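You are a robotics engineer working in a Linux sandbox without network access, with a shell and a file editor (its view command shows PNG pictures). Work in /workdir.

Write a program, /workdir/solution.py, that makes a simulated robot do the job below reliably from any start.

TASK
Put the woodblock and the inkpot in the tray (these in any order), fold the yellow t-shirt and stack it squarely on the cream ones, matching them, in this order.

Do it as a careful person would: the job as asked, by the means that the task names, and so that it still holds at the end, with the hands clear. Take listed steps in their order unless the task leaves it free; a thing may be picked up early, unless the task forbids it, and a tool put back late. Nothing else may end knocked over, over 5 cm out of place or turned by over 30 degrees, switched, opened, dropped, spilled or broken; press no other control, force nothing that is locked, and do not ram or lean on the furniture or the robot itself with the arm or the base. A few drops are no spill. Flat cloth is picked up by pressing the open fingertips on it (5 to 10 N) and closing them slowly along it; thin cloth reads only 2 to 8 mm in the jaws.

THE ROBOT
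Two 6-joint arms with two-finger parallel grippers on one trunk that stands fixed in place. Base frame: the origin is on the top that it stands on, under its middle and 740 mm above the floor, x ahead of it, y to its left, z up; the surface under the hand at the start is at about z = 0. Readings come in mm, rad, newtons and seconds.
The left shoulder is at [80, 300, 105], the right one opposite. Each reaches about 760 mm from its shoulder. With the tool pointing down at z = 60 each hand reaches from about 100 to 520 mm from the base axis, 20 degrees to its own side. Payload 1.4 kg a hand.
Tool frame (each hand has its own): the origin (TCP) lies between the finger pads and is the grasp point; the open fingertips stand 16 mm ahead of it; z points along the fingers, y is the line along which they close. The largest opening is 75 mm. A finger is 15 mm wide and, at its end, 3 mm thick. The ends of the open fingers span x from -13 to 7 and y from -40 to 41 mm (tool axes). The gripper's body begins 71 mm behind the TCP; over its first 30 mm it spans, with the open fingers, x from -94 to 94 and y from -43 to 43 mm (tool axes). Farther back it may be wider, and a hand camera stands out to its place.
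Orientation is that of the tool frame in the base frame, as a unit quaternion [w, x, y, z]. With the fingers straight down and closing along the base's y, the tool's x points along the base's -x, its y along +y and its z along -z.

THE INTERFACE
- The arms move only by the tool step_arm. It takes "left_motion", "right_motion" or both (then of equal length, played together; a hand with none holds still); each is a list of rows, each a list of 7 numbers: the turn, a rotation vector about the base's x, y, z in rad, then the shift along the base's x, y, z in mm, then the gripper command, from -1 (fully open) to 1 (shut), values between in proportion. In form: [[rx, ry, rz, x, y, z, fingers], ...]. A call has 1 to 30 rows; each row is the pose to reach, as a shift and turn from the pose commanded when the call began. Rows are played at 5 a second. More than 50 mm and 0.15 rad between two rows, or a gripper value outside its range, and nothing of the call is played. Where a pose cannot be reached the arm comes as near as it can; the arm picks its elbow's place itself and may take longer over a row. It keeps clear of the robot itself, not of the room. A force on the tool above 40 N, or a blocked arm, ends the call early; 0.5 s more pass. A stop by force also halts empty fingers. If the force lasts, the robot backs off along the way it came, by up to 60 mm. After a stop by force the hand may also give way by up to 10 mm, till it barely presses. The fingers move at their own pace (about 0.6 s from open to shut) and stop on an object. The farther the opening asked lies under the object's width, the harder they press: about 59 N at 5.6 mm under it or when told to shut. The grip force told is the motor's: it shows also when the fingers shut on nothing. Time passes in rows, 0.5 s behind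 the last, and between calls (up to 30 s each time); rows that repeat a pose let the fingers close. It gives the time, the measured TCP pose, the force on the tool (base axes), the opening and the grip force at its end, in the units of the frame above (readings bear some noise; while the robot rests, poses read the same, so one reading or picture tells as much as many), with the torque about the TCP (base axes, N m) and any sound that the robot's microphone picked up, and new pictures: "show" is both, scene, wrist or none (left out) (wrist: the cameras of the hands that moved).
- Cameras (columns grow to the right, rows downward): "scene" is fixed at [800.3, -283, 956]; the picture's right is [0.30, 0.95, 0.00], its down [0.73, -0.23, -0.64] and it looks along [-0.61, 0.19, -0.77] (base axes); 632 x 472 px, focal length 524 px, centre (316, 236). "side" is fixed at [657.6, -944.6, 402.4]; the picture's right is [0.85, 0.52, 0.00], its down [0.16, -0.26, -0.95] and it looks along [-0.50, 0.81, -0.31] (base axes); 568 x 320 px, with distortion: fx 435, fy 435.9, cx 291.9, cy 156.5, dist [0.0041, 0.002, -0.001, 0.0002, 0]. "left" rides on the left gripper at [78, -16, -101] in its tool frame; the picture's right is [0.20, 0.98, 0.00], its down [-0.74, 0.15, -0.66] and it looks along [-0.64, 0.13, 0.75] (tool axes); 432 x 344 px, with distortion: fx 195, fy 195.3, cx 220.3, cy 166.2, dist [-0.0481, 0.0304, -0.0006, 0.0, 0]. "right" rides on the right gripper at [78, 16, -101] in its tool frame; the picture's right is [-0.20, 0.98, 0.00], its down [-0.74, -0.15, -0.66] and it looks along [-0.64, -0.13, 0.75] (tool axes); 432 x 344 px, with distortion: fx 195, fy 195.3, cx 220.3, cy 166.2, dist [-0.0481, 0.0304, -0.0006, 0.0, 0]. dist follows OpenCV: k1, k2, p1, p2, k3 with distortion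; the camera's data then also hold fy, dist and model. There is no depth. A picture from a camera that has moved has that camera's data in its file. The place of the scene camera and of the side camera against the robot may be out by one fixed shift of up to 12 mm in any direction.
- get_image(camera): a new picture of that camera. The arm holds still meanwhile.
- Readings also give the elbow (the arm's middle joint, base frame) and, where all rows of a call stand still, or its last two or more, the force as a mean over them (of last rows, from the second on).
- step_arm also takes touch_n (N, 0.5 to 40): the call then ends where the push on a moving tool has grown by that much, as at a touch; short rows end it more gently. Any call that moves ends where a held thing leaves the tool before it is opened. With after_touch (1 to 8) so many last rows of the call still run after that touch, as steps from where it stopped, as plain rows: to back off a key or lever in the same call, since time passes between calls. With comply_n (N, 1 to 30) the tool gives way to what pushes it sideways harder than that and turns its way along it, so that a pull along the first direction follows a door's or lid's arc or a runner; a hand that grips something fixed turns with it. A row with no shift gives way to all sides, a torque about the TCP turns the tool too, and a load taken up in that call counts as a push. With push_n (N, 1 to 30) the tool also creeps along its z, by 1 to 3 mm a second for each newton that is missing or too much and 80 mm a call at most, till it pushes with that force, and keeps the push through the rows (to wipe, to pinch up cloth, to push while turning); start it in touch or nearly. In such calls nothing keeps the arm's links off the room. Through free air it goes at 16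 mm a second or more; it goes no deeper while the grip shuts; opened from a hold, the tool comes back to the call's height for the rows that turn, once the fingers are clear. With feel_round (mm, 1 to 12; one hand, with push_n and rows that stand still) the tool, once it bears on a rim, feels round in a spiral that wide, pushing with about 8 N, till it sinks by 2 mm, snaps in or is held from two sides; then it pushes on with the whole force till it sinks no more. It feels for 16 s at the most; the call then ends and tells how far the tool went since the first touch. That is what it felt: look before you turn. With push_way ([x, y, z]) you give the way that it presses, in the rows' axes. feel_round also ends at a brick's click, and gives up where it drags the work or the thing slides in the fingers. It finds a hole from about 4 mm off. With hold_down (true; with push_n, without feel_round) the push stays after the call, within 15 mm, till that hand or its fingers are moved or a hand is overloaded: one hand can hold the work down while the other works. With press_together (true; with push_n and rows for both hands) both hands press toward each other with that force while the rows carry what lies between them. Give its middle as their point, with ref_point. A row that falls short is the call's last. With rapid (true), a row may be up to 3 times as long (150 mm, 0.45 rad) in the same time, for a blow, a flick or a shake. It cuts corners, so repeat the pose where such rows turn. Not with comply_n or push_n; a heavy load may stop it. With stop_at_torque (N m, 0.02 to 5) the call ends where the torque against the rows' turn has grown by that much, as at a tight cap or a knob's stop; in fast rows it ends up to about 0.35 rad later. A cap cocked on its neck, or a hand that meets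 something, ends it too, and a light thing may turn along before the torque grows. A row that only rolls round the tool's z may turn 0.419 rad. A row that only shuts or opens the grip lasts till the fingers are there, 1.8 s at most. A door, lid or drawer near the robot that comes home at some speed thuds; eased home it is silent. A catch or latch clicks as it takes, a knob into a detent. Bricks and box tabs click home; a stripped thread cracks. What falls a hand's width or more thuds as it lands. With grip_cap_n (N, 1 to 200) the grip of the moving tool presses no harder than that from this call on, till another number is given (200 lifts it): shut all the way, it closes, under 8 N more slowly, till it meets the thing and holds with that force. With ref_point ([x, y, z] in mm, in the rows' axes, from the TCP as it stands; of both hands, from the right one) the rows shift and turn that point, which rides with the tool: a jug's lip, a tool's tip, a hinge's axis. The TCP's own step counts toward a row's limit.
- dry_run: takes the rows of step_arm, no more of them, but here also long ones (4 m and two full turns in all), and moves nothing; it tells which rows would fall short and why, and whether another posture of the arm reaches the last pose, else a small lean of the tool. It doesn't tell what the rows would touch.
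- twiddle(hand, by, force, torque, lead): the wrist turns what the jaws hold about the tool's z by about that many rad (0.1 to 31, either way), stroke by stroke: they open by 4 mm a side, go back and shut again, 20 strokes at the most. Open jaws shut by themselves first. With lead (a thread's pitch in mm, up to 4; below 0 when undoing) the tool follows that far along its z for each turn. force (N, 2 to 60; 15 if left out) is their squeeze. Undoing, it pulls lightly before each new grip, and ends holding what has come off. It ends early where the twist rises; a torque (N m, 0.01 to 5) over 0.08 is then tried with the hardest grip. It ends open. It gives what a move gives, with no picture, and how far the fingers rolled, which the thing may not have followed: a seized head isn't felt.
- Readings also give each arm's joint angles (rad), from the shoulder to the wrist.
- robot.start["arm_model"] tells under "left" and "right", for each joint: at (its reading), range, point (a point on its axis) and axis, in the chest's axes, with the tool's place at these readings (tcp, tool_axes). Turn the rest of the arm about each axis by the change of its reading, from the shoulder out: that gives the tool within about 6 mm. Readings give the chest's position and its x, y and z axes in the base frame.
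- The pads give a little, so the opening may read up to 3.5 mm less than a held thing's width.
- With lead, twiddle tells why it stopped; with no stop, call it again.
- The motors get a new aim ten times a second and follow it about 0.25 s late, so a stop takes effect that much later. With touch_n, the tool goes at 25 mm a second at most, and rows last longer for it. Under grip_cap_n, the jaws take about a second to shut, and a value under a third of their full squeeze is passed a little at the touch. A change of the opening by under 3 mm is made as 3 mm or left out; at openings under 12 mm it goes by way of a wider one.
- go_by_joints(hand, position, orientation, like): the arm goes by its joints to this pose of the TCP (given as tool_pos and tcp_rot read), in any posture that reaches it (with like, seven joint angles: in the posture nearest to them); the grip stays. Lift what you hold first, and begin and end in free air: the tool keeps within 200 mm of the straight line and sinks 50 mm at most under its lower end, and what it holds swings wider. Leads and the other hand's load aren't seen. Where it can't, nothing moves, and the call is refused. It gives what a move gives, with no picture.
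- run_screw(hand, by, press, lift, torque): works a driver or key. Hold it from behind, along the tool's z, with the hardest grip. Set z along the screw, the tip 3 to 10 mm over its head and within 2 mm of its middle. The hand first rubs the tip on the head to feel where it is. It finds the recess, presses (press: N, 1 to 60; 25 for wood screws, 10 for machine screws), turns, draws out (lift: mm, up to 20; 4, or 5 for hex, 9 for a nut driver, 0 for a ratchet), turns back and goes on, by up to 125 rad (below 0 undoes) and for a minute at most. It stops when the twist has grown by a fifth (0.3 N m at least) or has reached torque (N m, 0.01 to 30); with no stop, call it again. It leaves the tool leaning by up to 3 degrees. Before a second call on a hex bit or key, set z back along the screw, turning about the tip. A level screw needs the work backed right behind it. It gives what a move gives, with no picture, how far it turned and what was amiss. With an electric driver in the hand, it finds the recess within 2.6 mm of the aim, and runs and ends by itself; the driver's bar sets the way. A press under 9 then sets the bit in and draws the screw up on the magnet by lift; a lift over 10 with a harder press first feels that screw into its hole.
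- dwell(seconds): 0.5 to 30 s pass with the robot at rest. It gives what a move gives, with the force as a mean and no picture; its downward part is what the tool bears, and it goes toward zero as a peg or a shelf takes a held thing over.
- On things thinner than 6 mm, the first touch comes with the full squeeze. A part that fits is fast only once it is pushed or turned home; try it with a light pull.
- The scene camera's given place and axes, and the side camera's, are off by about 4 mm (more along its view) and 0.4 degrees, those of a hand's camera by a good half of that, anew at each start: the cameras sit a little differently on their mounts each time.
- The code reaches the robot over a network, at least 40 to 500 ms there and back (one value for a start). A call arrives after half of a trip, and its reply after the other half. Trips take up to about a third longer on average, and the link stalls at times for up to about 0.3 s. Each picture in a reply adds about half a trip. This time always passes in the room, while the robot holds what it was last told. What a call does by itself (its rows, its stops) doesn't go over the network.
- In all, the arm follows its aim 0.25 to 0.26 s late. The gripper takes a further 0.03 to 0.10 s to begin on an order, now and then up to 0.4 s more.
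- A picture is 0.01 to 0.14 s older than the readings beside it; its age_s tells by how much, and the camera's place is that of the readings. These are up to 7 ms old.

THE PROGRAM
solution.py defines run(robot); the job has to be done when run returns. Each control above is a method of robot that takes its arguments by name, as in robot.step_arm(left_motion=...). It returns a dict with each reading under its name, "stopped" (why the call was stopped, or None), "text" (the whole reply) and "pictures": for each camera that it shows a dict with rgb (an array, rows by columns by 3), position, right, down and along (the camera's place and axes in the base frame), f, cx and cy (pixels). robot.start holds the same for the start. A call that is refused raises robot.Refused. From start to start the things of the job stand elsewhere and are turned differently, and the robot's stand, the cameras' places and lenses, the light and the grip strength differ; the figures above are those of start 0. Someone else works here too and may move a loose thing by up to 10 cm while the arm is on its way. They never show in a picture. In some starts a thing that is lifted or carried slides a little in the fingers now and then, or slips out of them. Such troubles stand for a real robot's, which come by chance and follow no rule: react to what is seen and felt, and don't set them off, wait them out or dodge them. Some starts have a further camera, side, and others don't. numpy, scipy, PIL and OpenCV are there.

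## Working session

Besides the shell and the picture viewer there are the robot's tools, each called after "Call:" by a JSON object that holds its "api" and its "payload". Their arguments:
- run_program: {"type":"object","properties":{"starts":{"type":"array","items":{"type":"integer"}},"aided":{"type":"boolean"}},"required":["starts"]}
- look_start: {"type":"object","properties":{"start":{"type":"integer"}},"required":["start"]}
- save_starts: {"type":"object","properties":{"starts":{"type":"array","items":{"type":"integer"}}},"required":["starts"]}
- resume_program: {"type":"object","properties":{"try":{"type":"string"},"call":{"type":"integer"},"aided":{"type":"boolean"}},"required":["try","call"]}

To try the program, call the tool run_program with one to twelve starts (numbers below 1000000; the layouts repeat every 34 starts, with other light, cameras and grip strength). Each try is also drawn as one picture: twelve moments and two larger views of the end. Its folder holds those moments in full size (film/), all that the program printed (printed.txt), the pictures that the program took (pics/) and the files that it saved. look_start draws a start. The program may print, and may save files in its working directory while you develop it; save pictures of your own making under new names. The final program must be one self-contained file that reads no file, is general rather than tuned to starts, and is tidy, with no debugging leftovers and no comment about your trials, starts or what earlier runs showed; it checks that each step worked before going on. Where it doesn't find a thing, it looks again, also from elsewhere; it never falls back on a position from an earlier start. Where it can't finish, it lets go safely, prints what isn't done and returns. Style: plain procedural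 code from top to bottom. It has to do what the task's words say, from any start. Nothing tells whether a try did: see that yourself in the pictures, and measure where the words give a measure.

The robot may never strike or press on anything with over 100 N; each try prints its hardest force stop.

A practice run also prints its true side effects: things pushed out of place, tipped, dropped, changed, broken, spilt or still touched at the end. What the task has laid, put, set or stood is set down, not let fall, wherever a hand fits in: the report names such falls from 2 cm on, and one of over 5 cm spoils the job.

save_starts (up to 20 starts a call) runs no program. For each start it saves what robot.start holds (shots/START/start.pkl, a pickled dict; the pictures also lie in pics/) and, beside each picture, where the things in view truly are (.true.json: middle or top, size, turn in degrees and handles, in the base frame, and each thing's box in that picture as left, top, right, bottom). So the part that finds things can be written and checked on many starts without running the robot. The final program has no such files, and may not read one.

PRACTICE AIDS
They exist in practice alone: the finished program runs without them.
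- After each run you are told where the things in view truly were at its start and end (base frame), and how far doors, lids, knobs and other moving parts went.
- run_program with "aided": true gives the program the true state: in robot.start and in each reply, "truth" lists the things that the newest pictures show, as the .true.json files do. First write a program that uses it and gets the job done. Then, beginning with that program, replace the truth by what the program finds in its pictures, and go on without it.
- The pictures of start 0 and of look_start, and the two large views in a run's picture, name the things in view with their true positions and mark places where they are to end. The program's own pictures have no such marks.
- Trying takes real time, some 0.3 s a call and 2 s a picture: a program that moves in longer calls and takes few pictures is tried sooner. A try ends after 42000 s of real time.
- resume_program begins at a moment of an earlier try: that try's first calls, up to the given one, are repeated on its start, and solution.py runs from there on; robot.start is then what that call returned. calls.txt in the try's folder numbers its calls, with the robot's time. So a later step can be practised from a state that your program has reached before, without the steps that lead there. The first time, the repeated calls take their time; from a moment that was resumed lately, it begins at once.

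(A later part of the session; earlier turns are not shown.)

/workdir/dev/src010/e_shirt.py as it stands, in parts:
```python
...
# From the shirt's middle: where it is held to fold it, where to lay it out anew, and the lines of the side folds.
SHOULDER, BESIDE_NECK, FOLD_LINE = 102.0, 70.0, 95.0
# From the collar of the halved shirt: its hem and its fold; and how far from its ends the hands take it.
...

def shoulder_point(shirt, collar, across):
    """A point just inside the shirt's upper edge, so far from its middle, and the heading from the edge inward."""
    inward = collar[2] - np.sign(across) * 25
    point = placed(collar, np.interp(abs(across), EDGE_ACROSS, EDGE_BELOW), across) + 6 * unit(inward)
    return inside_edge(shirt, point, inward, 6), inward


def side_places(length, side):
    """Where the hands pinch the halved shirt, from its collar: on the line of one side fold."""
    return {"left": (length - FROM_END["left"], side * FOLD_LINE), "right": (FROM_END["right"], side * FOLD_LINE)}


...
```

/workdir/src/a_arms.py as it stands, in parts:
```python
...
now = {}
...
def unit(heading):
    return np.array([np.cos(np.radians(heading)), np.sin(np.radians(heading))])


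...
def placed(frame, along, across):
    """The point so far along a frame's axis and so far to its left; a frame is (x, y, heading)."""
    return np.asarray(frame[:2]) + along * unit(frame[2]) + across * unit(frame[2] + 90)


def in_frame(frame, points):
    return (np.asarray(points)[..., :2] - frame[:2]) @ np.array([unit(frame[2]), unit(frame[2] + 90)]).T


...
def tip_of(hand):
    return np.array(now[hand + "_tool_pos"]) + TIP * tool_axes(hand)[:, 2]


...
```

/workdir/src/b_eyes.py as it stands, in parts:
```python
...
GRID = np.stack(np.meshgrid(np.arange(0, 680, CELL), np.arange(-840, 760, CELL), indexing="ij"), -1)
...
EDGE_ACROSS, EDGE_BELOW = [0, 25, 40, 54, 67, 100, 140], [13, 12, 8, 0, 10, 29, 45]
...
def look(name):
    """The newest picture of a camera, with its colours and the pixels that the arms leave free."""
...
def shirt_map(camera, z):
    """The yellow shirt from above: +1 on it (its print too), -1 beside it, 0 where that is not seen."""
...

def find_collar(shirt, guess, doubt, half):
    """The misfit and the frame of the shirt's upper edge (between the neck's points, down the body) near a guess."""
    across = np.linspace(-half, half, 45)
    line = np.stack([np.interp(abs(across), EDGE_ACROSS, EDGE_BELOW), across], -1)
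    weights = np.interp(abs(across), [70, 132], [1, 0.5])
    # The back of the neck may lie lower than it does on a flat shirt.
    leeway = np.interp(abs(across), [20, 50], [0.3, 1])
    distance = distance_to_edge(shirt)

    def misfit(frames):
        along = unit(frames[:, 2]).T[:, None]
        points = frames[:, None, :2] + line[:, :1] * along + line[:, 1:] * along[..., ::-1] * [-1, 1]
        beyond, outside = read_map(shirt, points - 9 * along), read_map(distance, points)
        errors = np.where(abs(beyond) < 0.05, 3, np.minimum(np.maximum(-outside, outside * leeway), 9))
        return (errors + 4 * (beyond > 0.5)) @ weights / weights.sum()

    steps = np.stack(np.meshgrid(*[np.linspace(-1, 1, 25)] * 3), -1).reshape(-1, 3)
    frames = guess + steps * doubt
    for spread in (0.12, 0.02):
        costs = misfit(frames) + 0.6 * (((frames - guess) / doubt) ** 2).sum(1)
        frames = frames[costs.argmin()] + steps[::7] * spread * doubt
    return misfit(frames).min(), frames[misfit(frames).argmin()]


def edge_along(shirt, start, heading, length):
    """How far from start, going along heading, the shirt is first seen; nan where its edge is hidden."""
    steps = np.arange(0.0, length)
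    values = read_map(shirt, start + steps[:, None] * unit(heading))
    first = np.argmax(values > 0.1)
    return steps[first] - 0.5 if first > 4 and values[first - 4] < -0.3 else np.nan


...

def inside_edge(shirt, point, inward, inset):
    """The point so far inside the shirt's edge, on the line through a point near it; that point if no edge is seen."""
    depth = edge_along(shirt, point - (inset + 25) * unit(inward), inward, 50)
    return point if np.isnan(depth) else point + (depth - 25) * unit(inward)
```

```bash
cd /workdir && cat src/a_arms.py src/c_hands.py src/f_run.py
```

```text
import cv2
import numpy as np
from scipy.spatial.transform import Rotation

# Lengths are in mm and angles in degrees, in the base frame.
HANDS = ("left", "right")
OTHER = {"left": "right", "right": "left"}
BASE = {"left": np.array([60.0, 300.0, 0.0]), "right": np.array([60.0, -300.0, 0.0])}
DOWN = np.diag([-1.0, 1.0, -1.0])
TIP = 16.0
UPPER_ARM, FOREARM, WRIST, KNEE = 264.0, 252.3, 74.1, 0.24
WRIST_TO_TIP = np.array([44.0, 0.0, 166.3 + TIP])
LIMITS = np.array([[-2.58, 2.58], [-1.536, 2.059], [0.035, 3.054],
                   [-1.536, 1.536], [-1.536, 1.536], [-2.059, 2.059]])
# Balls that cover a hand (tool axes, from the fingertips) and their radii; the arm's balls follow.
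HAND_BALLS = np.array([[-3, 0, -18], [-24, 0, -56], [-20, -30, -98], [-20, 30, -98], [-68, -30, -98], [-68, 30, -98],
                       [-44, 0, -145], [-44, 0, -185], [80, 0, -120], [25, 0, -137]], float)
RADII = np.array([18, 34, 30, 30, 30, 30, 36, 42, 22, 16, 42, 44, 36, 36, 58, 66, 36, 36, 46], float)
LEANS, SWAYS = np.arange(-45.0, 106.0, 5.0), np.arange(-75.0, 76.0, 5.0)

now = {}


class Trouble(Exception):
    """A step has failed in a way that trying again has not mended."""


# ---------------------------------------------------------------- geometry

def wrap(angle):
    return (angle + 180.0) % 360.0 - 180.0


def unit(heading):
    return np.array([np.cos(np.radians(heading)), np.sin(np.radians(heading))])


def heading_of(vector):
    return np.degrees(np.arctan2(vector[1], vector[0]))


def placed(frame, along, across):
    """The point so far along a frame's axis and so far to its left; a frame is (x, y, heading)."""
    return np.asarray(frame[:2]) + along * unit(frame[2]) + across * unit(frame[2] + 90)


def in_frame(frame, points):
    return (np.asarray(points)[..., :2] - frame[:2]) @ np.array([unit(frame[2]), unit(frame[2] + 90)]).T


def radial(hand, point):
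    return heading_of(np.asarray(point[:2]) - BASE[hand][:2])


def attitude(yaw, lean, sway):
    """Tool axes. The fingers close along yaw + 90, lean toward yaw and sway toward yaw + 90."""
    lean, sway = np.broadcast_arrays(np.radians(lean), np.radians(sway))
    tilt = Rotation.from_rotvec(np.stack([sway, -lean, 0 * lean], -1).reshape(-1, 3)).as_matrix()
    turn = Rotation.from_rotvec([0, 0, np.radians(yaw)]).as_matrix()
    return (turn @ tilt @ DOWN).reshape(lean.shape + (3, 3))


# ---------------------------------------------------------------- the arms

def tool_axes(hand):
    return Rotation.from_quat(np.roll(now[hand + "_tcp_rot"], -1)).as_matrix()


def tip_of(hand):
    return np.array(now[hand + "_tool_pos"]) + TIP * tool_axes(hand)[:, 2]


def attitude_of(hand):
    """Yaw, lean and sway of a hand as it stands."""
    axes = tool_axes(hand)
    pivot = np.cross([0, 0, -1], axes[:, 2])
    tilt = pivot * np.arccos(np.clip(-axes[2, 2], -1, 1)) / max(np.linalg.norm(pivot), 1e-9)
    yaw = heading_of(-Rotation.from_rotvec(-tilt).apply(axes[:, 0]))
    yaw = radial(hand, tip_of(hand)) + wrap(yaw - radial(hand, tip_of(hand)))
    return yaw, -np.degrees(tilt[:2] @ unit(yaw + 90)), np.degrees(tilt[:2] @ unit(yaw))


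def arm_shape(hand, tip, axes):
    """For fingertips at tip with any number of attitudes: the strain of each, and the arm's balls."""
    wrist = tip - axes @ WRIST_TO_TIP - BASE[hand]
    swing = np.arctan2(wrist[..., 1], wrist[..., 0])
    c, s = np.cos(swing)[..., None], np.sin(swing)[..., None]
    ahead, aside = c * axes[..., 0, :] + s * axes[..., 1, :], c * axes[..., 1, :] - s * axes[..., 0, :]
    pitch = np.arctan2(ahead[..., 2], axes[..., 2, 2])
    pitch = pitch + 2 * np.pi * (pitch < -1)
    r = np.hypot(wrist[..., 0], wrist[..., 1]) - 20 - WRIST * np.sin(pitch)
    z = wrist[..., 2] - 105 - WRIST * np.cos(pitch)
    span = np.hypot(r, z)
    bend = np.arccos(np.clip((span ** 2 - UPPER_ARM ** 2 - FOREARM ** 2) / (2 * UPPER_ARM * FOREARM), -1, 1))
    lift = np.arctan2(r, z) - np.arctan2(FOREARM * np.sin(bend), UPPER_ARM + FOREARM * np.cos(bend))
    joints = np.stack([swing, lift, bend + KNEE, pitch - lift - bend - KNEE, np.arcsin(np.clip(-aside[..., 2], -1, 1)),
                       np.arctan2(aside[..., 0], aside[..., 1])], -1)
    margin = np.minimum(joints - LIMITS[:, 0], LIMITS[:, 1] - joints).min(-1)
    elbow = UPPER_ARM * np.stack([np.sin(lift), np.cos(lift)], -1)
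    knee = elbow - 55 * np.stack([np.cos(lift + bend + KNEE), -np.sin(lift + bend + KNEE)], -1)
    end = np.stack([r, z], -1)
    motor = end + np.stack([WRIST * np.sin(pitch) - 64 * np.cos(pitch), WRIST * np.cos(pitch) + 64 * np.sin(pitch)], -1)
    links = np.stack([motor, end, (2 * end + knee) / 3, (end + 2 * knee) / 3, knee, elbow, elbow * 0.68, elbow * 0.36,
                      elbow * 0], -2) + [20, 105]
    links = np.stack([c * links[..., 0], s * links[..., 0], links[..., 1]], -1) + BASE[hand]
    balls = np.concatenate([tip + np.einsum("...ij,kj->...ki", axes, HAND_BALLS), links], -2)
    own = gap(balls[..., :10, :], RADII[:10], balls[..., -3:, :], RADII[-3:])
    pole = (np.hypot(balls[..., 0], balls[..., 1]) - RADII).min(-1) - 45
    floor = (balls[..., 2:, 2] - RADII[2:]).min(-1) - 45
    strain = (barrier(margin, 0.16, 0.03) + barrier(UPPER_ARM + FOREARM - span, 32, 6) + barrier(own, 45, 20)
              + barrier(pole, 20, 0) + barrier(floor, 15, -25) + barrier(np.hypot(wrist[..., 0], wrist[..., 1]), 100, 30))
    return strain, balls


def barrier(value, easy, hard):
    """A cost that is 0 from easy on, 1 at hard, and grows steeply beyond."""
    excess = np.maximum((easy - value) / (easy - hard), 0)
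    return excess ** 2 + 10 * np.maximum(excess - 1, 0)


def gap(balls, radii, others, other_radii):
    square = ((balls ** 2).sum(-1)[..., None] + (others ** 2).sum(-1)[..., None, :]
              - 2 * balls @ np.swapaxes(others, -1, -2))
    return (np.sqrt(np.maximum(square, 0)) - radii[:, None] - other_radii).min((-1, -2))


def crowding(balls, others):
    return barrier(gap(balls, RADII, others, RADII), 45, 12)


def balls_of(hand):
    return arm_shape(hand, tip_of(hand), tool_axes(hand))[1]


def grip_options(hand, point, yaws, wish=0):
    """Level attitudes at a point for these (yaw, cost), the easiest first: (cost, yaw, lean, balls)."""
    leans = np.arange(-30.0, 46.0, 5.0)
    options = []
    for yaw, cost in yaws:
        costs = cost + ((leans - wish) / 50) ** 2 + ((yaw - radial(hand, point)) / 150) ** 2
        for rise in (35, 0):
            strain, balls = arm_shape(hand, np.add(point, [0, 0, rise]), attitude(yaw, leans, 0))
            costs = costs + strain
        options += zip(costs, [yaw] * len(leans), leans, balls)
    return sorted(options, key=lambda option: option[0])[:80]


def yaws_for(hand, point, closing, slack):
    """The yaws that close the fingers along this heading, or within slack of it, each with its cost."""
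    return [(radial(hand, point) + wrap(closing - 90 + half_turn + off - radial(hand, point)), (off / 25) ** 2)
            for half_turn in (0, 180) for off in np.arange(-slack, slack + 1, 5)]


def best_grips(options):
    """Of each hand's options, those that are easiest together: their cost, the yaws and the leans."""
    lists = list(options.values())
    total = np.array([option[0] for option in lists[0]])
    if len(lists) == 2:
        first, second = (np.array([option[3] for option in each]) for each in lists)
        total = total[:, None] + [option[0] for option in lists[1]] + crowding(first[:, None], second)
    picks = {hand: options[hand][k] for hand, k in zip(options, np.unravel_index(total.argmin(), total.shape))}
    return total.min(), {hand: picks[hand][1] for hand in picks}, {hand: picks[hand][2] for hand in picks}


def easiest_leans(costs, first):
    """The smooth sequence of (lean, sway) from first on that has the least sum of the rows' costs."""
    total = costs[0] + ((LEANS[:, None] - first[0]) ** 2 + (SWAYS - first[1]) ** 2) / 150
    total[(abs(LEANS[:, None] - first[0]) > 18) | (abs(SWAYS - first[1]) > 18)] += 1e4
    steps = np.arange(-3, 4)
    effort = (steps[:, None] ** 2 + steps ** 2).ravel() / 12
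    choices = []
    for cost in costs[1:]:
        near = np.lib.stride_tricks.sliding_window_view(np.pad(total, 3, constant_values=1e9), (7, 7))
        near = near.reshape(total.shape + (49,)) + effort
        choices.append(near.argmin(-1))
        total = near.min(-1) + cost
    cells = [np.unravel_index(total.argmin(), total.shape)]
    for choice in reversed(choices):
        i, j = cells[-1]
        cells.append((i + choice[i, j] // 7 - 3, j + choice[i, j] % 7 - 3))
    return cells[::-1]


def sample_ways(ways, speed):
    """Rows (x, y, z, yaw, opening) through the waypoints, equally many for each hand."""
    rows = {hand: [np.array([*tip_of(hand), attitude_of(hand)[0], now["opening"][hand]])] for hand in ways}
    for k in range(max(len(way) for way in ways.values())):
        goals = {}
        for hand, way in ways.items():
            goals[hand] = rows[hand][-1].copy()
            given = way[min(k, len(way) - 1)]
            goals[hand][:len(given)] = given
        count = max(max(np.linalg.norm(goals[hand][:3] - rows[hand][-1][:3]) / (speed / 5),
                        abs(goals[hand][3] - rows[hand][-1][3]) / 15, 1) for hand in ways)
        for hand in ways:
            rows[hand] += list(np.linspace(rows[hand][-1], goals[hand], int(np.ceil(count - 0.2)) + 1)[1:])
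    return {hand: np.array(rows[hand][1:]) for hand in ways}


def plan(ways, speed, leans):
    """Rows (tip, axes, opening) for each hand, leant so as to reach and to keep clear of the other arm."""
    rows = sample_ways(ways, speed)
    spare = max([np.ceil(max(abs(attitude_of(hand)[1] - lean), abs(attitude_of(hand)[2])) / 15) - len(rows[hand])
                 for hand, lean in leans.items()] + [0])
    axes, costs, balls, chosen = {}, {}, {}, {}
    for hand in ways:
        rows[hand] = np.vstack([rows[hand][:1]] * int(spare) + [rows[hand]])
        wish = ((LEANS[:, None] - leans.get(hand, 0)) ** 2 + SWAYS ** 2) / 90 ** 2
        axes[hand] = np.array([attitude(row[3], LEANS[:, None], SWAYS) for row in rows[hand]])
        strains, balls[hand] = zip(*[arm_shape(hand, row[:3], each) for row, each in zip(rows[hand], axes[hand])])
        costs[hand] = np.array(strains) + wish
        if len(ways) == 2 and not any(now["opening"].values()):
            # Fingers that tilt along the line between the hands twist the cloth that they carry.
            line = unit(heading_of(rows["left"][-1] - rows["right"][-1]))
            costs[hand] += (axes[hand][..., :2, 2] @ line / 0.7) ** 2
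        if hand in leans:
            costs[hand][-1] += 1e3 * (wish > 1e-6)
    count = len(rows[hand])
    taken = {hand: [balls_of(hand)] * count for hand in HANDS if hand not in ways}
    for hand in list(ways) * len(ways):
        crowd = [crowding(mine, others) for mine, others in zip(balls[hand], taken.get(OTHER[hand], []))]
        total = costs[hand] + (np.array(crowd) if crowd else 0)
        chosen[hand] = easiest_leans(total, attitude_of(hand)[1:])
        taken[hand] = [each[cell] for each, cell in zip(balls[hand], chosen[hand])]
        now.setdefault("strain", {})[hand] = [round(float(each[cell]), 1) for each, cell in zip(total, chosen[hand])]
    return {hand: [(row[:3], each[cell], row[4]) for row, each, cell in zip(rows[hand], axes[hand], chosen[hand])]
            for hand in ways}


def play(rows, **options):
    """Runs rows (tip, axes, opening) as shifts from where the hands stand."""
    count = len(next(iter(rows.values())))
    for first in range(0, count, 30):
        call = dict(options)
        if first + 30 < count:
            call.pop("show", None)
        for hand in rows:
            here, facing = np.array(now[hand + "_tool_pos"]), tool_axes(hand)
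            motion = [[*Rotation.from_matrix(axes @ facing.T).as_rotvec(), *(tip - TIP * axes[:, 2] - here),
                       1 - opening / 37.5] for tip, axes, opening in rows[hand][first:first + 30]]
            call[hand + "_motion"] = np.array(motion).tolist()
            now["opening"][hand] = rows[hand][first:first + 30][-1][2]
        if "push_n" not in call and "touch_n" not in call:
            call["rapid"] = True
        now.update({"pictures": {}} | now["robot"].step_arm(**call))
        if now["stopped"] or "out of reach" in now["text"]:
            return


def soften(rows):
    """The rows, with more put in wherever a turn between two of them would be too long for the arm."""
    last = {hand: (tip_of(hand), tool_axes(hand)) for hand in rows}
    result = {hand: [] for hand in rows}
    for step in zip(*rows.values()):
        turns = {hand: Rotation.from_matrix(row[1] @ last[hand][1].T).as_rotvec() for hand, row in zip(rows, step)}
        parts = 1 + int(max(np.linalg.norm(turn) for turn in turns.values()) / 0.44)
        for hand, (tip, axes, opening) in zip(rows, step):
            for share in np.arange(1, parts + 1) / parts:
                result[hand].append((last[hand][0] + share * (tip - last[hand][0]),
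                                     Rotation.from_rotvec(share * turns[hand]).as_matrix() @ last[hand][1], opening))
            last[hand] = (tip, axes)
    return result


def move(ways, speed=350, leans=None, wait=0, **options):
    """Takes the fingertips through waypoints (x, y, z[, yaw[, opening]]); a hand in leans ends level with that lean."""
    for _ in range(2):
        rows = soften(plan(ways, speed, leans or {}))
        play({hand: rows[hand] + rows[hand][-1:] * wait for hand in rows}, **options)
        if "meet the other arm" not in now["text"] or not all(now["opening"].values()):
            return
        play({hand: [(tip_of(hand) + [0, 60 * outward, 25], tool_axes(hand), now["opening"][hand])]
              for hand, outward in zip(HANDS, (1, -1))})


# ---------------------------------------------------------------- moves of the hands

TRAVEL, HOVER = 140.0, 36.0


def here(hand):
    return np.array([*tip_of(hand), attitude_of(hand)[0]])


def holds(hand):
    return now["opening"][hand] == 0 and now[hand + "_grip_width"] > 0.5


def swing(hand, goal, yaw, opening):
    """Waypoints up to the height of travel and round the arm's base to goal."""
    start = here(hand)
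    start[2] = max(start[2], TRAVEL)
    polar = [(np.linalg.norm(point[:2] - BASE[hand][:2]), radial(hand, point), point[2], roll - radial(hand, point))
             for point, roll in ((start, start[3]), (np.asarray(goal), yaw))]
    return [start] + [(*(BASE[hand][:2] + r * unit(heading)), z, heading + roll, opening)
                      for r, heading, z, roll in np.linspace(*polar, 4)[1:]]


def hidden(balls, points):
    """Which of the points an arm hides from the scene camera."""
    rays = points - now["scene"]["position"]
    rays /= np.linalg.norm(rays, axis=1, keepdims=True)
    centres = balls - now["scene"]["position"]
    return ((centres ** 2).sum(1) - (rays @ centres.T) ** 2 < (RADII + 15) ** 2).any(1)


def parking(hand, points):
    """Waypoints to the nearest place where an arm hides least of these points."""
    options = []
    for heading in range(-105, 61, 15) if hand == "right" else range(-30, 61, 15):
        for reach in (220, 380) if heading <= 30 else (220,):
            tip = np.array([*(BASE[hand][:2] + reach * unit(heading)), 170])
            strain, balls = arm_shape(hand, tip, attitude(heading, 10, 0))
            cost = hidden(balls, points).mean() + np.linalg.norm(tip - tip_of(hand)) / 8000
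            options.append((cost + strain / 10 + (abs(tip[1]) < 140), heading, *tip))
    _, heading, *tip = min(options)
    return swing(hand, tip, heading, now["opening"][hand])


def clear_view(frame, length, width, z):
    """The scene camera's picture of a rectangle, taken with the arms out of the way; of two if one will not do."""
    points = at_height([placed(frame, a * length, b * width) for a in np.linspace(-0.5, 0.5, 9)
                        for b in np.linspace(-0.5, 0.5, 9)], z)
    views = []
    while len(views) < 2 and len(points) > 4:
        move({hand: parking(hand, points) for hand in HANDS}, 600, show="scene")
        views.append(look("scene"))
        points = points[hidden(balls_of("left"), points) | hidden(balls_of("right"), points)]
    first, last = views[0], views[-1]
    return first | {key: np.where(first["free"], first[key], last[key]) for key in ("warm", "golden", "bright", "free")}


def let_go(hands, opening=30):
    """Opens the fingers and draws them back and up; a tilted hand rises so that its lower finger does not dig in."""
    rows = {}
    for hand in hands:
        tip, axes, width = tip_of(hand), tool_axes(hand), now[hand + "_grip_width"]
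        lift = (opening - width) / 2 * abs(axes[2, 1])
        rows[hand] = [(tip - back * axes[:, 2] + [0, 0, rise + lift], axes, width + share * (opening - width))
                      for back, rise, share in ((0, 0, 0.6), (0, 0, 1), (12, 3, 1), (25, 20, 1))]
    play(rows, show="wrist")


def giving_way(ways):
    """The ways, and one for the other hand: if it holds cloth, it stays and may tilt; else it steps aside if near."""
    for hand, outward in zip(HANDS, (1, -1)):
        if hand not in ways and holds(hand):
            return ways | {hand: [tip_of(hand)]}
        if hand not in ways:
            edge = max(outward * point[1] for point in ways[OTHER[hand]]) + 260
            if outward * tip_of(hand)[1] < edge:
                return ways | {hand: swing(hand, (290, outward * max(edge + 30, 300), 170), 0, now["opening"][hand])}
    return ways


def hover(points, yaws, z, openings, wish=0):
    """Brings open hands just over their points, each with the easiest of its yaws; returns their leans."""
    _, yaws, leans = best_grips({hand: grip_options(hand, (*points[hand], z), yaws[hand], wish) for hand in points})
    ways = {hand: swing(hand, (*point, 110 + z / 2), yaws[hand], openings[hand]) + [(*point, z + HOVER)]
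            for hand, point in points.items()}
    move(giving_way(ways), 500, leans, wait=1, show="wrist")
    return leans


def pinch(points, z, leans, widths, force, nudges):
    """Presses the open fingertips on the cloth and shuts them.

    A hand that holds less or more than widths tries again, shifted by the first or the second of its nudges.
    """
    openings = dict(now["opening"])
    for tries_left in (2, 1, 0):
        # A leaning hand slides forward as it presses.
        aims = {hand: [(*(point - leans[hand] / 4 * unit(here(hand)[3])), z + 7)] for hand, point in points.items()}
        move(giving_way(aims), 100, {hand: leans[hand] for hand in points}, show="wrist")
        play({hand: [(tip_of(hand), tool_axes(hand), share * openings[hand]) for share in (1, 1, 1, 0.6, 0.25, 0)]
              for hand in points}, push_n=force, push_way=[0, 0, -1], show="wrist")
        held = {hand: now[hand + "_grip_width"] for hand in points}
        now.setdefault("notes", []).append(("held", held))
        points = {hand: point + nudges[hand][int(held[hand] > widths[1])] for hand, point in points.items()
                  if held[hand] < 1.5 or tries_left and not widths[0] <= held[hand] <= widths[1]}
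        if not points:
            return
        let_go(points, max(openings[hand] for hand in points))
        force = 10
    raise Trouble("the fingers do not get hold of the shirt")


def carry(ways, speed, **options):
    """Moves hands that hold the shirt, and makes sure that they still do."""
    move(ways, speed, **options)
    if not all(holds(hand) or now["opening"][hand] > 0 for hand in ways):
        raise Trouble("the shirt has slipped out of the fingers")


def together(frame, places, yaws, path):
    """Waypoints for hands at their places in a frame, as that is taken through (along, across, height)."""
    return {hand: [(*placed(frame, along + a, across + b), z, yaws[hand]) for a, b, z in path]
            for hand, (along, across) in places.items()}


# ---------------------------------------------------------------- the job

def survey(y):
    """Looks over the board, which is expected at y. Returns the frames of the tray and the pile."""
    now["overview"] = clear_view((330, y + 60, 0), 380, 420, 30)
    tray = find("tray", now["overview"])
    tray = locate("tray", (200, y, 0), 200, 300) if tray is None else tray
    pile = find("pile", now["overview"], placed(tray, 190, 0), 150)
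    return tray, locate("pile", (*placed(tray, 190, 0), 0), 300, 300) if pile is None else pile


def run(robot):
    now.update(robot.start, robot=robot, scene=robot.start["pictures"]["scene"], opening=dict.fromkeys(HANDS, 75.0))
    now["table"] = {name: table_hues(robot.start["pictures"][name]) for name in ("scene", *HANDS)}
    now["scene shift"] = np.zeros(3)
    left_to_do = ["put the inkpot in the tray", "put the woodblock in the tray", "fold and stack the shirt"]
    try:
        glimpse = find("tray", look("scene"))
        tray, pile = survey(60 if glimpse is None else glimpse[1])
        for name in SLOT:
            tray = stow(name, tray, pile)
            left_to_do.pop(0)
        play({"left": [(tip_of("left") + [0, 0, 10], tool_axes("left"), 60)]}, grip_cap_n=200)
        fold_shirt(survey(tray[1])[1])
        left_to_do.pop(0)
    except (Trouble, robot.Refused) as trouble:
        print(f"Stopped: {trouble}. Not done: {'; '.join(left_to_do)}.")
```

```bash
cd /workdir && cat dev/t16.py dev/var.py dev/spy.py dev/piles.py dev/build.sh dev/pair.sh; cat src/d_things.py; ls runs
```

```text
"""replays the wrist fit at the shoulders on logged pictures"""
import sys;sys.path.insert(0,'/workdir/dev')
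from t9 import *
ims=[];labs=[];hand=sys.argv[2]
for spec in sys.argv[3:]:
    run,i,k=map(int,(spec+':0').split(':')[:3]);L=util.log(run,i)
    idx=[n for n,e in enumerate(L) if e['tag']=='take_shoulders.hover'][k]
    col=[n for e in L[:idx] for n in e.get('notes',[]) if n[0]=='collar1'][-1][2]
    at(g,run,i,idx);t=tip_of(hand);sh=shirt_map(look(hand),4)*(np.linalg.norm(GRID-t[:2],axis=-1)<125)
    now['notes']=[];p=aim_at_shoulder(hand,col,SHOULDERS[hand],0.);n2=now['notes'][-1]
    im,px=top(look(hand),t,110,4,sh);line(im,px,col,(0,0,255));line(im,px,(*placed(col,*n2[2]),col[2]),(255,0,0));cv2.circle(im,tuple(px(p)),4,(255,0,255),-1)
    ims.append(im);labs.append('%d %s %.1f'%(i,n2[2].round(),n2[1]))
mont(ims,'/workdir/pics/m.png',6,300,labs)
def before(spy):
    global ATTEMPTS
    VAR['k']=layout();ATTEMPTS=2;VAR['force']=VAR['k'] in(2,15,12)
_pat=pat;_flaws=flaws
def pat(pile):
    now['robot'].get_image(camera='scene');side_look();report('laid');_pat(pile)
def flaws(pile):
    w=_flaws(pile);side_look();report('end');views(pile)
    if VAR.pop('force',0): return w+['forced']
    return w


# ---------------------------------------------------------------- practice logger
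import pickle,time,os,sys
LOG=[];TRUTH={};TAG=['start'];VAR={}
class Spy:
    def __init__(s,robot): s.r=robot;s.Refused=robot.Refused;s.start=s.keep(robot.start,None)
    def keep(s,r,args):
        for x in r.get('truth') or []:
            n=x['name']
            if n=='tray' and 'top' in x: n='traytop'
            if n.startswith('folded'): n='cream%d'%(x['centre'][2]>30)
            TRUTH[n]=x
        q={k:v for k,v in r.items() if k!='pictures'};q['cams']={c:{k:v for k,v in p.items() if k!='rgb'} for c,p in (r.get('pictures') or {}).items()}
        if LOG: LOG[-1]['notes']=now.pop('notes',[])+now.pop('fits',[])
        LOG.append(dict(tag=TAG[0],args=args,r=q,wall=time.time(),strain=now.pop('strain',None),opening=dict(now.get('opening',{})),state={k:now[k] for k in('scene shift',) if k in now}))
        with open('log.pkl','wb') as f: pickle.dump(LOG,f)
        if r.get('stopped') or 'out of reach' in r.get('text',''): print('STOP',TAG[0],r.get('stopped'),[l[:120] for l in r['text'].split('\n') if 'out of reach' in l])
        r={k:v for k,v in r.items() if k!='truth'};r.setdefault('pictures',{});return r
    def name(s):
        f=sys._getframe(2);ns=[]
        while f and f.f_code.co_name!='run': ns.append(f.f_code.co_name);f=f.f_back
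        ns=[n for n in ns[::-1] if n not in('move','play','fold_shirt','main','side_look')];TAG[0]='.'.join(ns[:1]+ns[1:][-1:])
    def step_arm(s,**k):
        s.name();r=s.keep(s.r.step_arm(**k),k)
        if k.get('show')=='scene' and not any(now['opening'].values()) and 'side' in s.start['pictures'] and VAR.get('side',1): s.keep(s.r.get_image(camera='side'),{})
        return r
    def get_image(s,**k): s.name();return s.keep(s.r.get_image(**k),k)
def note(*a): now.setdefault('notes',[]).append(a)
def say(*a): note(*a);print(*[np.round(x,1) if isinstance(x,(float,np.ndarray,np.floating)) else x for x in a])
def side_look():
    if 'side' in now['robot'].start['pictures']: now['robot'].get_image(camera='side')
main=run
def run(robot):
    spy=Spy(robot)
    try:
        if 'before' in globals(): before(spy)
        main(spy)
        if 'after' in globals(): after()
    except Exception as e:
        import traceback;print('TROUBLE',repr(e)[:200],[t.lineno for t in traceback.extract_tb(e.__traceback__)])
    LOG[-1]['notes']=now.pop('notes',[])+now.pop('fits',[])
    with open('log.pkl','wb') as f: pickle.dump(LOG,f)
PILES=[(359,42),(431,231),(401,40),(430,-12),(412,34),(415,97),(362,-27),(394,28),(453,308),(339,78),(421,364),(409,147),(366,27),(382,62),(368,34),(388,93),(370,-19),(353,-2),(373,79),(410,190),(364,-21),(342,5),(389,-15),(433,110),(404,100),(398,7),(387,58),(371,-3),(378,4),(463,376),(370,-3),(356,91),(407,36),(402,20)]
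def truepile(): b=TRUTH['cream1'];return np.array([*b['centre'][:2],b['yaw']%180-90])
def layout(): c=TRUTH['cream1']['centre'] if 'cream1' in TRUTH else (0,0);return int(np.argmin([np.hypot(*np.subtract(p,c[:2])) for p in PILES]))
def report(t):
    y=TRUTH['yellow t-shirt'];c=in_frame(truepile(),y['corners']);note(t,c.min(0),c.max(0),in_frame(truepile(),y['neck']),y['top_z']-48)
def views(pile):
    move({'right':swing('right',(300,-330,170),0,50)},600)
    for a,b in((40,-40),(-70,40)):
        p=placed(pile,a,b);move({'left':swing('left',(*p,170),0,75)},500,show='wrist')
#!/bin/bash
# build.sh [extra parts]: solution.py = src + extras
cd /workdir; cat src/[a-f]_*.py "$@" > solution.py; wc -l solution.py
#!/bin/bash
# pair.sh "env a" "starts a" "env b" "starts b"
cd /workdir; export Q=1
(eval "$1 OUT=/tmp/o0.png python3 dev/sim.py $2" >/tmp/a.txt 2>&1 & eval "$3 OUT=/tmp/o1.png python3 dev/sim.py $4" >/tmp/b.txt 2>&1; wait); cat /tmp/a.txt /tmp/b.txt | grep -v "strain {}"
[ -z "$NOCLOTH" ] && python3 -c "
import cv2,numpy as np
cv2.imwrite('/workdir/pics/m.png',np.vstack([cv2.imread('/tmp/o%d.png'%k) for k in (0,1)]))"
true


# ---------------------------------------------------------------- the things that go in the tray

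GRIP_HEIGHT = {"inkpot": 15.0, "woodblock": 5.0}
LIFT = {"inkpot": 54.0, "woodblock": 49.0}
SLOT = {"inkpot": -40.0, "woodblock": 40.0}


def locate(name, frame, length, width, misses=()):
    """Finds a thing in or near a rectangle: with the scene camera, else with the left hand's from several places."""
    found = find(name, clear_view(frame, length, width, 20), misses=misses)
    for y in frame[1] + np.array([0, -150, 150]):
        if found is None:
            spot = (330, np.clip(y, -50, 600), 230)
            move({"left": swing("left", spot, radial("left", spot), 75)}, 500, wait=1, show="wrist")
            found = find(name, look("left"), tip_of("left"), 330, misses=misses)
    if found is None:
        raise Trouble(f"the {name} is nowhere to be seen")
    return found


def grip_for(name, frame):
    """The easiest yaw and lean for the left hand to take a thing with; a block rather by its narrow way."""
    if name == "inkpot":
        yaws = yaws_for("left", frame, radial("left", frame) + 90, 40)
    else:
        yaws = yaws_for("left", frame, frame[2] + 90, 0) + [(yaw, 0.6) for yaw, _ in yaws_for("left", frame, frame[2], 0)]
    return grip_options("left", (*frame[:2], GRIP_HEIGHT[name]), yaws)[0][1:3]


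def pick_up(name, frame):
    """Closes in on a thing under the left hand's camera and grips it. Tells whether it holds it."""
    yaw, lean = grip_for(name, frame)
    way, height = swing("left", (*frame[:2], TRAVEL), yaw, 75), 62.0
    aside = {"right": swing("right", (280, -330, 170), 0, 75)} if tip_of("right")[1] > -280 else {}
    for _ in range(6):
        move(aside | {"left": way + [(*frame[:2], height, yaw)]}, 500, {"left": lean}, wait=1, show="wrist")
        aside = {}
        seen = find(name, look("left"), tip_of("left"), 130)
        if seen is None:
            return False
        askew = 0 if name == "inkpot" else wrap(2 * (seen[2] - frame[2])) / 2
        steady = np.linalg.norm(seen[:2] - frame[:2]) < (35 if height > 30 else 10) and abs(askew) < 12
        if steady and height < 30:
            play({"left": [(tip_of("left"), tool_axes("left"), 0)] * 2}, grip_cap_n=40)
            return 28 < now["left_grip_width"] < 54
        frame = seen
        if steady:
            yaw += askew
            way, height = [(*frame[:2], 55, yaw)], GRIP_HEIGHT[name]
        else:
            yaw, lean = grip_for(name, frame)
            way, height = [(*tip_of("left")[:2], 75), (*frame[:2], 75, yaw)], 62.0
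    return False


def set_down(name, tray, pile):
    """Carries what the left hand holds low over the table into the tray. Returns the tray as that hand sees it."""
    start, held_lean = tip_of("left"), attitude_of("left")[1]
    corner = placed(tray, 15, max(140, in_frame(tray, placed(pile, -PILE_LENGTH / 2, PILE_WIDTH / 2))[1] + 56))
    low = start[2] + 25
    way = [(*start[:2], low - 12), (*start[:2], low), (*(corner + 0.25 * (start[:2] - corner)), low)]
    for _ in range(3):
        slot = placed(tray, 0, SLOT[name])
        options = grip_options("left", (*slot, start[2] + 30), yaws_for("left", slot, tray[2] + 90, 10))
        _, yaw, lean, _ = min(options, key=lambda option: option[0] + ((option[2] - held_lean) / 25) ** 2)
        high = start[2] + LIFT[name] + 24 * abs(np.sin(np.radians(lean - held_lean)))
        way += [(*corner, high, yaw)] if way else []
        move({"left": way + [(*slot, high, yaw)]}, 160, {"left": lean}, wait=1, show="wrist")
        if now["left_grip_width"] < 20:
            return None
        seen = find("tray", look("left"), tip_of("left"), 160)
        if seen is None:
            break
        steady, tray, way = np.linalg.norm(seen[:2] - tray[:2]) < 35, seen, []
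        if steady:
            slot = placed(tray, 0, SLOT[name])
            move({"left": [(*slot, high), (*slot, high - LIFT[name] + TRAY_FLOOR)]}, 80, {"left": lean}, wait=1, show="wrist")
            let_go(["left"], now["left_grip_width"] + 13)
            return tray
    move({"left": [(*corner, high), (*start[:2], low), start]}, 160, {"left": held_lean}, wait=1)
    return None


def stow(name, tray, pile):
    """Puts a thing in the tray. Returns the tray's frame as the left hand sees it."""
    misses = []
    beside = np.array([*placed(pile, 0, 230), pile[2]])
    frame = find(name, now["overview"])
    for _ in range(6):
        if frame is None:
            frame = locate(name, beside, 340, 260, misses)
        seen = set_down(name, tray, pile) if pick_up(name, frame) else None
        if seen is None and now["opening"]["left"] > 0:
            misses.append(frame)
        if seen is None:
            let_go(["left"], 75)
            tray = locate("tray", tray, 140, 240)
        elif find(name, look("left"), placed(seen, 0, SLOT[name]), 35, TRAY_FLOOR) is not None:
            return seen
        frame = None
    raise Trouble(f"the {name} could not be put in the tray")
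003_start8
004_start0
004_start1
004_start10
004_start15
004_start17
004_start19
004_start22
004_start24
004_start28
004_start29
004_start6
004_start8
005_start0
005_start1
005_start11
005_start13
005_start15
005_start17
005_start19
005_start22
005_start28
005_start3
005_start6
005_start8
006_start1
006_start13
006_start15
006_start17
006_start18
006_start19
006_start24
006_start25
006_start26
006_start3
006_start6
006_start9
007_start34
007_start35
007_start37
007_start39
007_start42
007_start43
007_start45
007_start47
007_start53
007_start56
007_start58
007_start60
008_start68
008_start71
008_start73
008_start74
008_start77
008_start79
008_start81
008_start85
008_start87
008_start90
008_start92
008_start94
009_start103
009_start104
009_start106
009_start109
009_start112
009_start114
009_start116
009_start117
009_start118
009_start120
009_start122
009_start123
010_start137
010_start138
010_start140
010_start143
010_start144
010_start148
010_start150
010_start151
010_start152
010_start154
010_start156
010_start157
```

```bash
cd /workdir && cat dev/ctx.py dev/util.py dev/t9.py | head -220; cat dev/bs.py; cat dev/b.sh; sed -n 1,140p dev/t15.py
```

```text
"""the program's functions, with the readings of a logged call"""
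import sys;sys.path.insert(0,'/workdir/dev');import util,numpy as np,cv2,glob
from mont import mont
def prog(f='/workdir/solution.py'):
    g={};exec(compile(open(f).read(),f,'exec'),g);return g
def parts(*ns):
    g={};exec(compile(''.join(open(f).read() for n in ns for f in glob.glob('/workdir/src/%s_*.py'%n)),'parts','exec'),g);return g
def begin(g,s):
    now=g['now'];now.clear();now.update(s);now['opening']={'left':75.,'right':75.};now['scene']=s['pictures']['scene']
    if 'table_hues' in g: now['table']={c:g['table_hues'](s['pictures'][c]) for c in('scene','left','right')};now['scene shift']=np.zeros(3)
def pic(run,i,L,n,cam):
    fs=sorted(glob.glob(f'/workdir/runs/{run:03d}_start{i}/pics/*_{cam}.png'));k=sum(cam in e['r']['cams'] for e in L[:n])
    return dict(L[n]['r']['cams'][cam],rgb=cv2.imread(fs[k])[...,::-1].copy())
def at(g,run,i,tag,k=-1):
    """sets now[] to the state after that call; returns the log entry"""
    L=util.log(run,i);idx=tag if isinstance(tag,int) else [n for n,e in enumerate(L) if e['tag']==tag and (e['r']['cams'] or 'left_tool_pos' in e['r'])][k];now=g['now']
    begin(g,dict(L[0]['r'],pictures={c:pic(run,i,L,0,c) for c in L[0]['r']['cams']}))
    for e in L[:idx+1]: now.update({a:b for a,b in e['r'].items() if a!='cams'})
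    now['pictures']={c:pic(run,i,L,idx,c) for c in L[idx]['r']['cams']};now['opening']=L[idx].get('opening');now.update(L[idx].get('state',{}));return L[idx]
def pose(x,k=90): return np.array([*x['centre'][:2],x['yaw']%180-k])
import pickle,json,numpy as np,cv2
def proj(p,P):
    d=np.asarray(P,float)-np.array(p['position']);x=d@p['right'];y=d@p['down'];z=d@p['along']
    x,y=x/z,y/z
    if p.get('dist') is not None:
        k1,k2,p1,p2,k3=p['dist'];r=x*x+y*y;s=1+k1*r+k2*r*r+k3*r**3
        x,y=x*s+2*p1*x*y+p2*(r+2*x*x),y*s+p1*(r+2*y*y)+2*p2*x*y
    return np.stack([p['f']*x+p['cx'],p.get('fy',p['f'])*y+p['cy']],-1)
def start(i): return pickle.load(open(f'/workdir/shots/{i%34}/start.pkl','rb'))
def things(i):
    T={}
    for c in ['side','left','right','scene']:
        for x in json.load(open(f'/workdir/shots/{i%34}/pics/000_{c}.true.json'))['things']:
            n=x['name']
            if n=='tray' and 'top' in x: n='traytop'
            if n.startswith('folded'): n='cream%d'%(x['centre'][2]>30)
            T[n]=x
    return T
def load(f):
    p=json.load(open(f[:-4]+'.json'));p['rgb']=cv2.imread(f)[...,::-1].copy()
    for k in ('position','right','down','along'):p[k]=np.array(p[k])
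    return p
import glob
def topview(p,x0=0,x1=620,y0=-800,y1=200,z=3,s=1.):
    X,Y=np.meshgrid(np.arange(x0,x1,s),np.arange(y0,y1,s),indexing='ij')
    uv=proj(p,np.stack([X,Y,z+0*X],-1)).astype(np.float32)
    return cv2.remap(p['rgb'][...,::-1].copy(),uv[...,0],uv[...,1],cv2.INTER_CUBIC)
def log(run,i): return pickle.load(open(f'/workdir/runs/{run:03d}_start{i}/log.pkl','rb'))
def pics(run,i,tag,cam):
    """files of the pictures that camera took in calls with this tag"""
    L=log(run,i);fs=sorted(glob.glob(f'/workdir/runs/{run:03d}_start{i}/pics/*_{cam}.png'))
    tags=[e['tag'] for e in L if cam in e['r']['cams']]
    return [f for f,t in zip(fs,tags) if t==tag]
def yel(e): return ([x for x in e['r'].get('truth') or [] if x['name'].startswith('yel')] or [None])[0]
def crop(p,P,mm,n=480):
    u=proj(p,P);s=np.dot(np.array(P)-p['position'],p['along'])/p['f'];k=n/(mm/s)
    return cv2.warpAffine(p['rgb'][...,::-1].copy(),np.array([[k,0,n/2-k*u[0]],[0,k,n/2-k*u[1]]]),(n,n),flags=cv2.INTER_CUBIC)
"""shoulders: scene from above with its collar fit (red), wrist views with local fits (blue), aims (magenta). specs id:k"""
import sys;sys.path.insert(0,'/workdir/dev')
from ctx import *
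g=parts('a','b','c','e');globals().update({k:v for k,v in g.items() if k[0]!='_'});run=int(sys.argv[1]);ims=[];labs=[]
np.set_printoptions(precision=0,suppress=True,linewidth=200,legacy='1.25')
N=400
def top(c,t,R,z,sh=None):
    st=np.arange(N)*2*R/N-R;G=t[:2]+np.stack(np.meshgrid(st,st,indexing='ij'),-1)
    im=from_above(c,c['rgb'][...,::-1],z,G).astype(np.uint8)
    if sh is not None:
        v=read_map(sh,G);im[abs(v)<.05]//=2
        cv2.drawContours(im,cv2.findContours((v>0).astype(np.uint8),cv2.RETR_LIST,cv2.CHAIN_APPROX_NONE)[0],-1,(0,255,0),1)
    return im,lambda P:(((np.asarray(P)[...,:2]-t[:2])[...,::-1]+R)*N/2/R).astype(np.int32)
def line(im,px,fr,cc):
    a=np.arange(-140,141,4.);cv2.polylines(im,[px(np.array([placed(fr,np.interp(abs(v),EDGE_ACROSS,EDGE_BELOW),v) for v in a]))],False,cc,1)
    for v in(-102,-54,54,102): cv2.circle(im,tuple(px(placed(fr,np.interp(abs(v),EDGE_ACROSS,EDGE_BELOW),v))),2,cc,-1)
if __name__=='__main__':
  for spec in sys.argv[2:]:
    i,k=map(int,(spec+':0').split(':')[:2]);L=util.log(run,i)
    idx=[n for n,e in enumerate(L) if e['tag']=='take_shoulders.hover'][k]
    c1=[n for e in L[:idx] for n in e.get('notes',[]) if n[0]=='collar1'][-1];col=c1[2];c2=[n for n in L[idx]['notes'] if n[0]=='collar2']
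    at(g,run,i,idx+1);aims={h:tip_of(h) for h in HANDS}
    at(g,run,i,max(n for n in range(idx) if 'scene' in L[n]['r']['cams']));c=look('scene');z=4 if aims['left'][2]<40 else 60
    im,px=top(c,placed(col,90,0),220,z);line(im,px,col,(0,0,255))
    for h in HANDS: cv2.circle(im,tuple(px(aims[h])),3,(255,0,255),-1)
    ims.append(im);labs.append('%d scene %.1f %s'%(i,c1[1],now['scene shift'][:2]))
    at(g,run,i,idx)
    for h,n2 in zip(HANDS,c2):
        c=look(h);t=tip_of(h);sh=shirt_map(c,z)*(np.linalg.norm(GRID-t[:2],axis=-1)<125)
        im,px=top(c,t,130,z,sh);line(im,px,col,(0,0,255));line(im,px,(*placed(col,*n2[2]),col[2]),(255,0,0));cv2.circle(im,tuple(px(aims[h])),3,(255,0,255),-1)
        ims.append(im);labs.append('%d %s %s %.1f'%(i,h[0],n2[2].round(),n2[1]))
  mont(ims,'/workdir/pics/m.png',int(__import__('os').environ.get('C',3)),N,labs)
"""summary of bench.txt; bs.py [last n settings] [keys]"""
import sys,numpy as np
R={}
for l in open('/workdir/dev/bench.txt'): kw,s,o=eval(l);R.setdefault(repr(kw),{})[s]=o
n=int(sys.argv[1]) if len(sys.argv)>1 else 99;keys=sys.argv[2].split() if len(sys.argv)>2 else None
for kw,r in list(R.items())[-n:]:
    o=list(r.values());print(kw.replace("'","").replace(': ','='),'n',len(o));print('    ',' '.join('%s %.0f~%.0f'%(k,np.mean([x[k] for x in o]),np.std([x[k] for x in o])) for k in o[0] if not keys or k in keys))
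#!/bin/bash
# b.sh "[dict(),...]" nseeds
cd /workdir/dev; python3 t15.py 0 "$1" $2 & python3 t15.py 1 "$1" $2; wait
[ -n "$SHOW" ] && python3 -c "
import cv2,numpy as np
cv2.imwrite('/workdir/pics/m.png',np.vstack([cv2.imread('/tmp/o%d.png'%k) for k in (0,1)]))"
true
"""bench with the program's own paths and real-like errors. t15.py half-of-seeds "[dict(),...]" nseeds"""
from lab import *
import sys,os,pickle
from t7 import run,grab
MAT=[(10,.5,.6),(9,.6,.6),(11,.4,.8),(10,.8,.4)];px,py=400,0
EA,EB=[0,25,40,54,67,100,140],[13,12,8,0,10,29,45]
D=dict(vl=102,vr=102,sh=45,sag=0,sway=68,hem=45,turn=265,zt=175,late=0,z1=362,taut=4,out=None,
       END=70,FAR=116,TOUCH=32,TWIST=16,zf=162,FL=95,fr=79,fl=27,jaws=60,tilt2=50,side=1,sag2=0,noise=1,z2=295,taut2=5,pat=0)
def hrun(f,pts,v): run(f,pts,v)
def trial(seed,show=False,**kw):
    p=type('P',(),D|kw);rg=np.random.RandomState(seed);material(*MAT[seed%4]);e=lambda s:rg.randn()*s*p.noise;sd=p.side
    x=px-124;y=py-sd*p.sh;world(2000,(-900,0,0));flat((x,y),0);wait(.2)
    v=[p.vl+e(6),p.vr+e(6)];u=[np.interp(a,EA,EB)+6+e(3) for a in v];grab((x+u[0],y+v[0],-25),(x+u[1],y-v[1],25),28)
    half=(v[0]+v[1]-p.vl-p.vr)/2;pl,pr=p.vl+half+p.taut,p.vr+half+p.taut;bl,br=[np.interp(a,EA,EB)+5 for a in(p.vl+half,p.vr+half)];sag=p.sag+e(5);dy=e(4);dz=e(4)
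    def F(s,z,t,w,k):
        # z: height of the neck's points above the pile + 48; w: share of `below` that is vertical; k: share of sag and lag
        c=np.cos(np.radians(t*0))
        return [(x+s+(1-w)*b-k*p.late*lt,y+dy+a,48+z-w*b-k*sg+w*dz) for a,b,sg,lt in((pl,bl,sag,sd<0),(-pr,br,0,sd>0))]+[(0,-t,0)]
    top=48
    hrun(F,[(0,-48,0,0,0),(10,60,15,.3,0),(110,390,60,1,.5),(110,top+420,p.sway,1,1),(p.hem+5,top+405,p.sway,1,1)],300);world(2000,(px,py,0));wait(1.1)
    o={};hc=[at(400,-130),at(400,130),at(420,0)];o.update(hu_r=hc[0][0]-x-p.hem-5,hu_l=hc[1][0]-x-p.hem-5,hu_m=hc[2][0]-x-p.hem-5,hv=(hc[1][1]-hc[0][1])/2,hz=hc[0][2]-hc[1][2])
    if show: shot('hang','o',560)
    out=p.out or [(p.hem+20,top+p.z1,p.sway,1,1),(p.turn,top+p.zt,42,1,.3)]
    hrun(F,[(p.hem+5,top+405,p.sway,1,1)]+out,200);wait(.7)
    a=out[-1];hrun(F,[a,(a[0]-10,a[1]-6,40,1,.3),(18,28,0,0,0)],200);wait(.4);hrun(F,[(18,28,0,0,0),(0,8,0,0,0)],100);wait(.4);let()
    if show: shot('half','t',480)
    fold=[X[abs(UV[:,1]-k)<12,0].max()-x for k in(-95,0,95)];hem=[at(428,k)[0]-x for k in(-95,0,95)]
    o.update(f_r=fold[0],f_m=fold[1],f_l=fold[2],h_r=hem[0],h_m=hem[1],h_l=hem[2],hw=np.ptp(X[UV[:,0]>380,1]),htop=X[:,2].max()-48)
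    if kw.get('only'): return o
    yc=y+dy+sd*p.FL;xf=X[abs(X[:,1]-yc)<8,0].max()-p.fl+e(4);xn=X[(abs(X[:,1]-yc)<8)&(X[:,2]>45),0].min()+p.fr-27+e(4);ya,yb=yc+e(4),yc+e(4)
    grab((xf,ya,0),(xn,yb,0),p.jaws);m=(xf+p.fl+xn-p.fr)/2;sag=p.sag2+e(5);dz=e(4)
    def G(s,z,t,k,w=1): return [(xx+w*(px-m+tt),py+sd*(s+k*lt)+(1-w)*(yy-yc),48+z-k*sg+k*dz) for xx,yy,tt,lt,sg in((xf,ya,p.taut2,p.TWIST,sag),(xn,yb,-p.taut2,0,0))]+[(0,-t,0)]
    y0=sd*(yc-py);t=p.tilt2*0
    hrun(G,[(y0,0,0,0,0),(y0-20,100,0,0,0),(y0-50,300,t,0,0),(p.TOUCH+15,345,t,1,1)],250);wait(1.5)
    if show: shot('hang2','y',450)
    out=kw.get('out2') or [(p.TOUCH,p.z2,t,1,1),(-p.FAR,p.zf,t,.5,1)]
    hrun(G,[(p.TOUCH+15,345,t,1,1)]+out,200);wait(.7);a=out[-1]
    hrun(G,[a,(a[0]+5,a[1]-8,t,.5,1),(p.END-10,28,0,0,1)],200);wait(.4);hrun(G,[(p.END-10,28,0,0,1),(p.END,12,0,0,1)],100);wait(.4);let();wait(.3)
    if show: shot('%d'%seed,'tx',330)
    j=judge((px,py));j['near'],j['far']=(j['y1'],-j['y0']) if sd>0 else (-j['y0'],j['y1']);del j['y0'],j['y1'],j['steep'];return o|j
if __name__=='__main__':
    k=int(sys.argv[1]);n=int(sys.argv[3]);show=int(os.environ.get('SHOW',0))
    for kw in eval(sys.argv[2]):
        for seed in range(k,n,2):
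            o=trial(seed,seed<show,**kw)
            with open('/workdir/dev/bench.txt','a') as f: f.write(repr((kw,seed,{a:round(float(b),1) for a,b in o.items()}))+'\n')
    if IMS: done(5,'/tmp/o%d.png'%k)
```

```bash
cd /workdir && python3 - <<'EOF'
import re
p='src/b_eyes.py';s=open(p).read()
s=s.replace('''def find_collar(shirt, guess, doubt, half):
    """The misfit and the frame of the shirt's upper edge (between the neck's points, down the body) near a guess."""
''','''def find_collar(shirt, guess, doubt, half, buried):
    """The misfit and the frame of the shirt's upper edge (between the neck's points, down the body) near a guess.

    buried is the misfit of a piece of that edge that has more cloth beyond it.
    """
''')
s=s.replace('''        errors = np.where(abs(beyond) < 0.05, 3, np.minimum(np.maximum(-outside, outside * leeway), 9))
        return (errors + 4 * (beyond > 0.5)) @ weights / weights.sum()
''','''        errors = np.where(abs(beyond) < 0.05, 3, np.minimum(np.maximum(-outside, outside * leeway), 9))
        return np.where(beyond > 0.5, buried, errors) @ weights / weights.sum()
''')
s=s.replace('''def inside_edge(shirt, point, inward, inset):
    """The point so far inside the shirt's edge, on the line through a point near it; that point if no edge is seen."""
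    depth = edge_along(shirt, point - (inset + 25) * unit(inward), inward, 50)
    return point if np.isnan(depth) else point + (depth - 25) * unit(inward)''','''def inside_edge(shirt, point, inward, inset, doubt):
    """The point so far inside the shirt's edge, on the line through a point near it; that point if no edge is seen."""
    depth = edge_along(shirt, point - (inset + doubt + 5) * unit(inward), inward, 2 * doubt + 5)
    return point if np.isnan(depth) else point + (depth - doubt - 5) * unit(inward)''')
open(p,'w').write(s)

p='src/e_shirt.py';s=open(p).read()
old=s[s.index('def shoulder_point'):s.index('def side_places')]
new='''def shoulder_point(collar, across):
    """A point just inside the shirt's upper edge, so far from its middle, and the heading from the edge inward."""
    inward = collar[2] - np.sign(across) * 25
    return placed(collar, np.interp(abs(across), EDGE_ACROSS, EDGE_BELOW), across) + INSET * unit(inward), inward


def aim_at_shoulder(hand, collar, across, z):
    """Where to pinch a shoulder, as the hand that hovers over it sees it."""
    shirt = shirt_map(look(hand), z + 4 + z / 6) * (np.linalg.norm(GRID - tip_of(hand)[:2], axis=-1) < 125)
    expected = np.array([*placed(collar, 7 * (hand == "left"), 0), collar[2]])
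    misfit, closer = find_collar(shirt, expected, np.array([17, 17, 5]), 125, 4.5)
    now.setdefault("notes", []).append(("collar2", misfit, in_frame(collar, closer)))
    return inside_edge(shirt, *shoulder_point(closer, across), INSET, 8)


'''
s=s.replace(old,new)
s=s.replace('SHOULDER, BESIDE_NECK, FOLD_LINE = 102.0, 70.0, 95.0','SHOULDERS, INSET, FOLD_LINE = {"left": 114.0, "right": -128.0}, 5.0, 95.0')
open(p,'w').write(s)
EOF
python3 dev/t16.py 0 left 10:137 10:138 10:140 10:143 10:144 10:148 10:150 10:151 10:152 10:154 10:156 10:157 8:68 8:71 8:73 8:74 8:77 8:79 8:81 8:85 8:87 8:90 8:92 8:94
```

```text
(no output)
```

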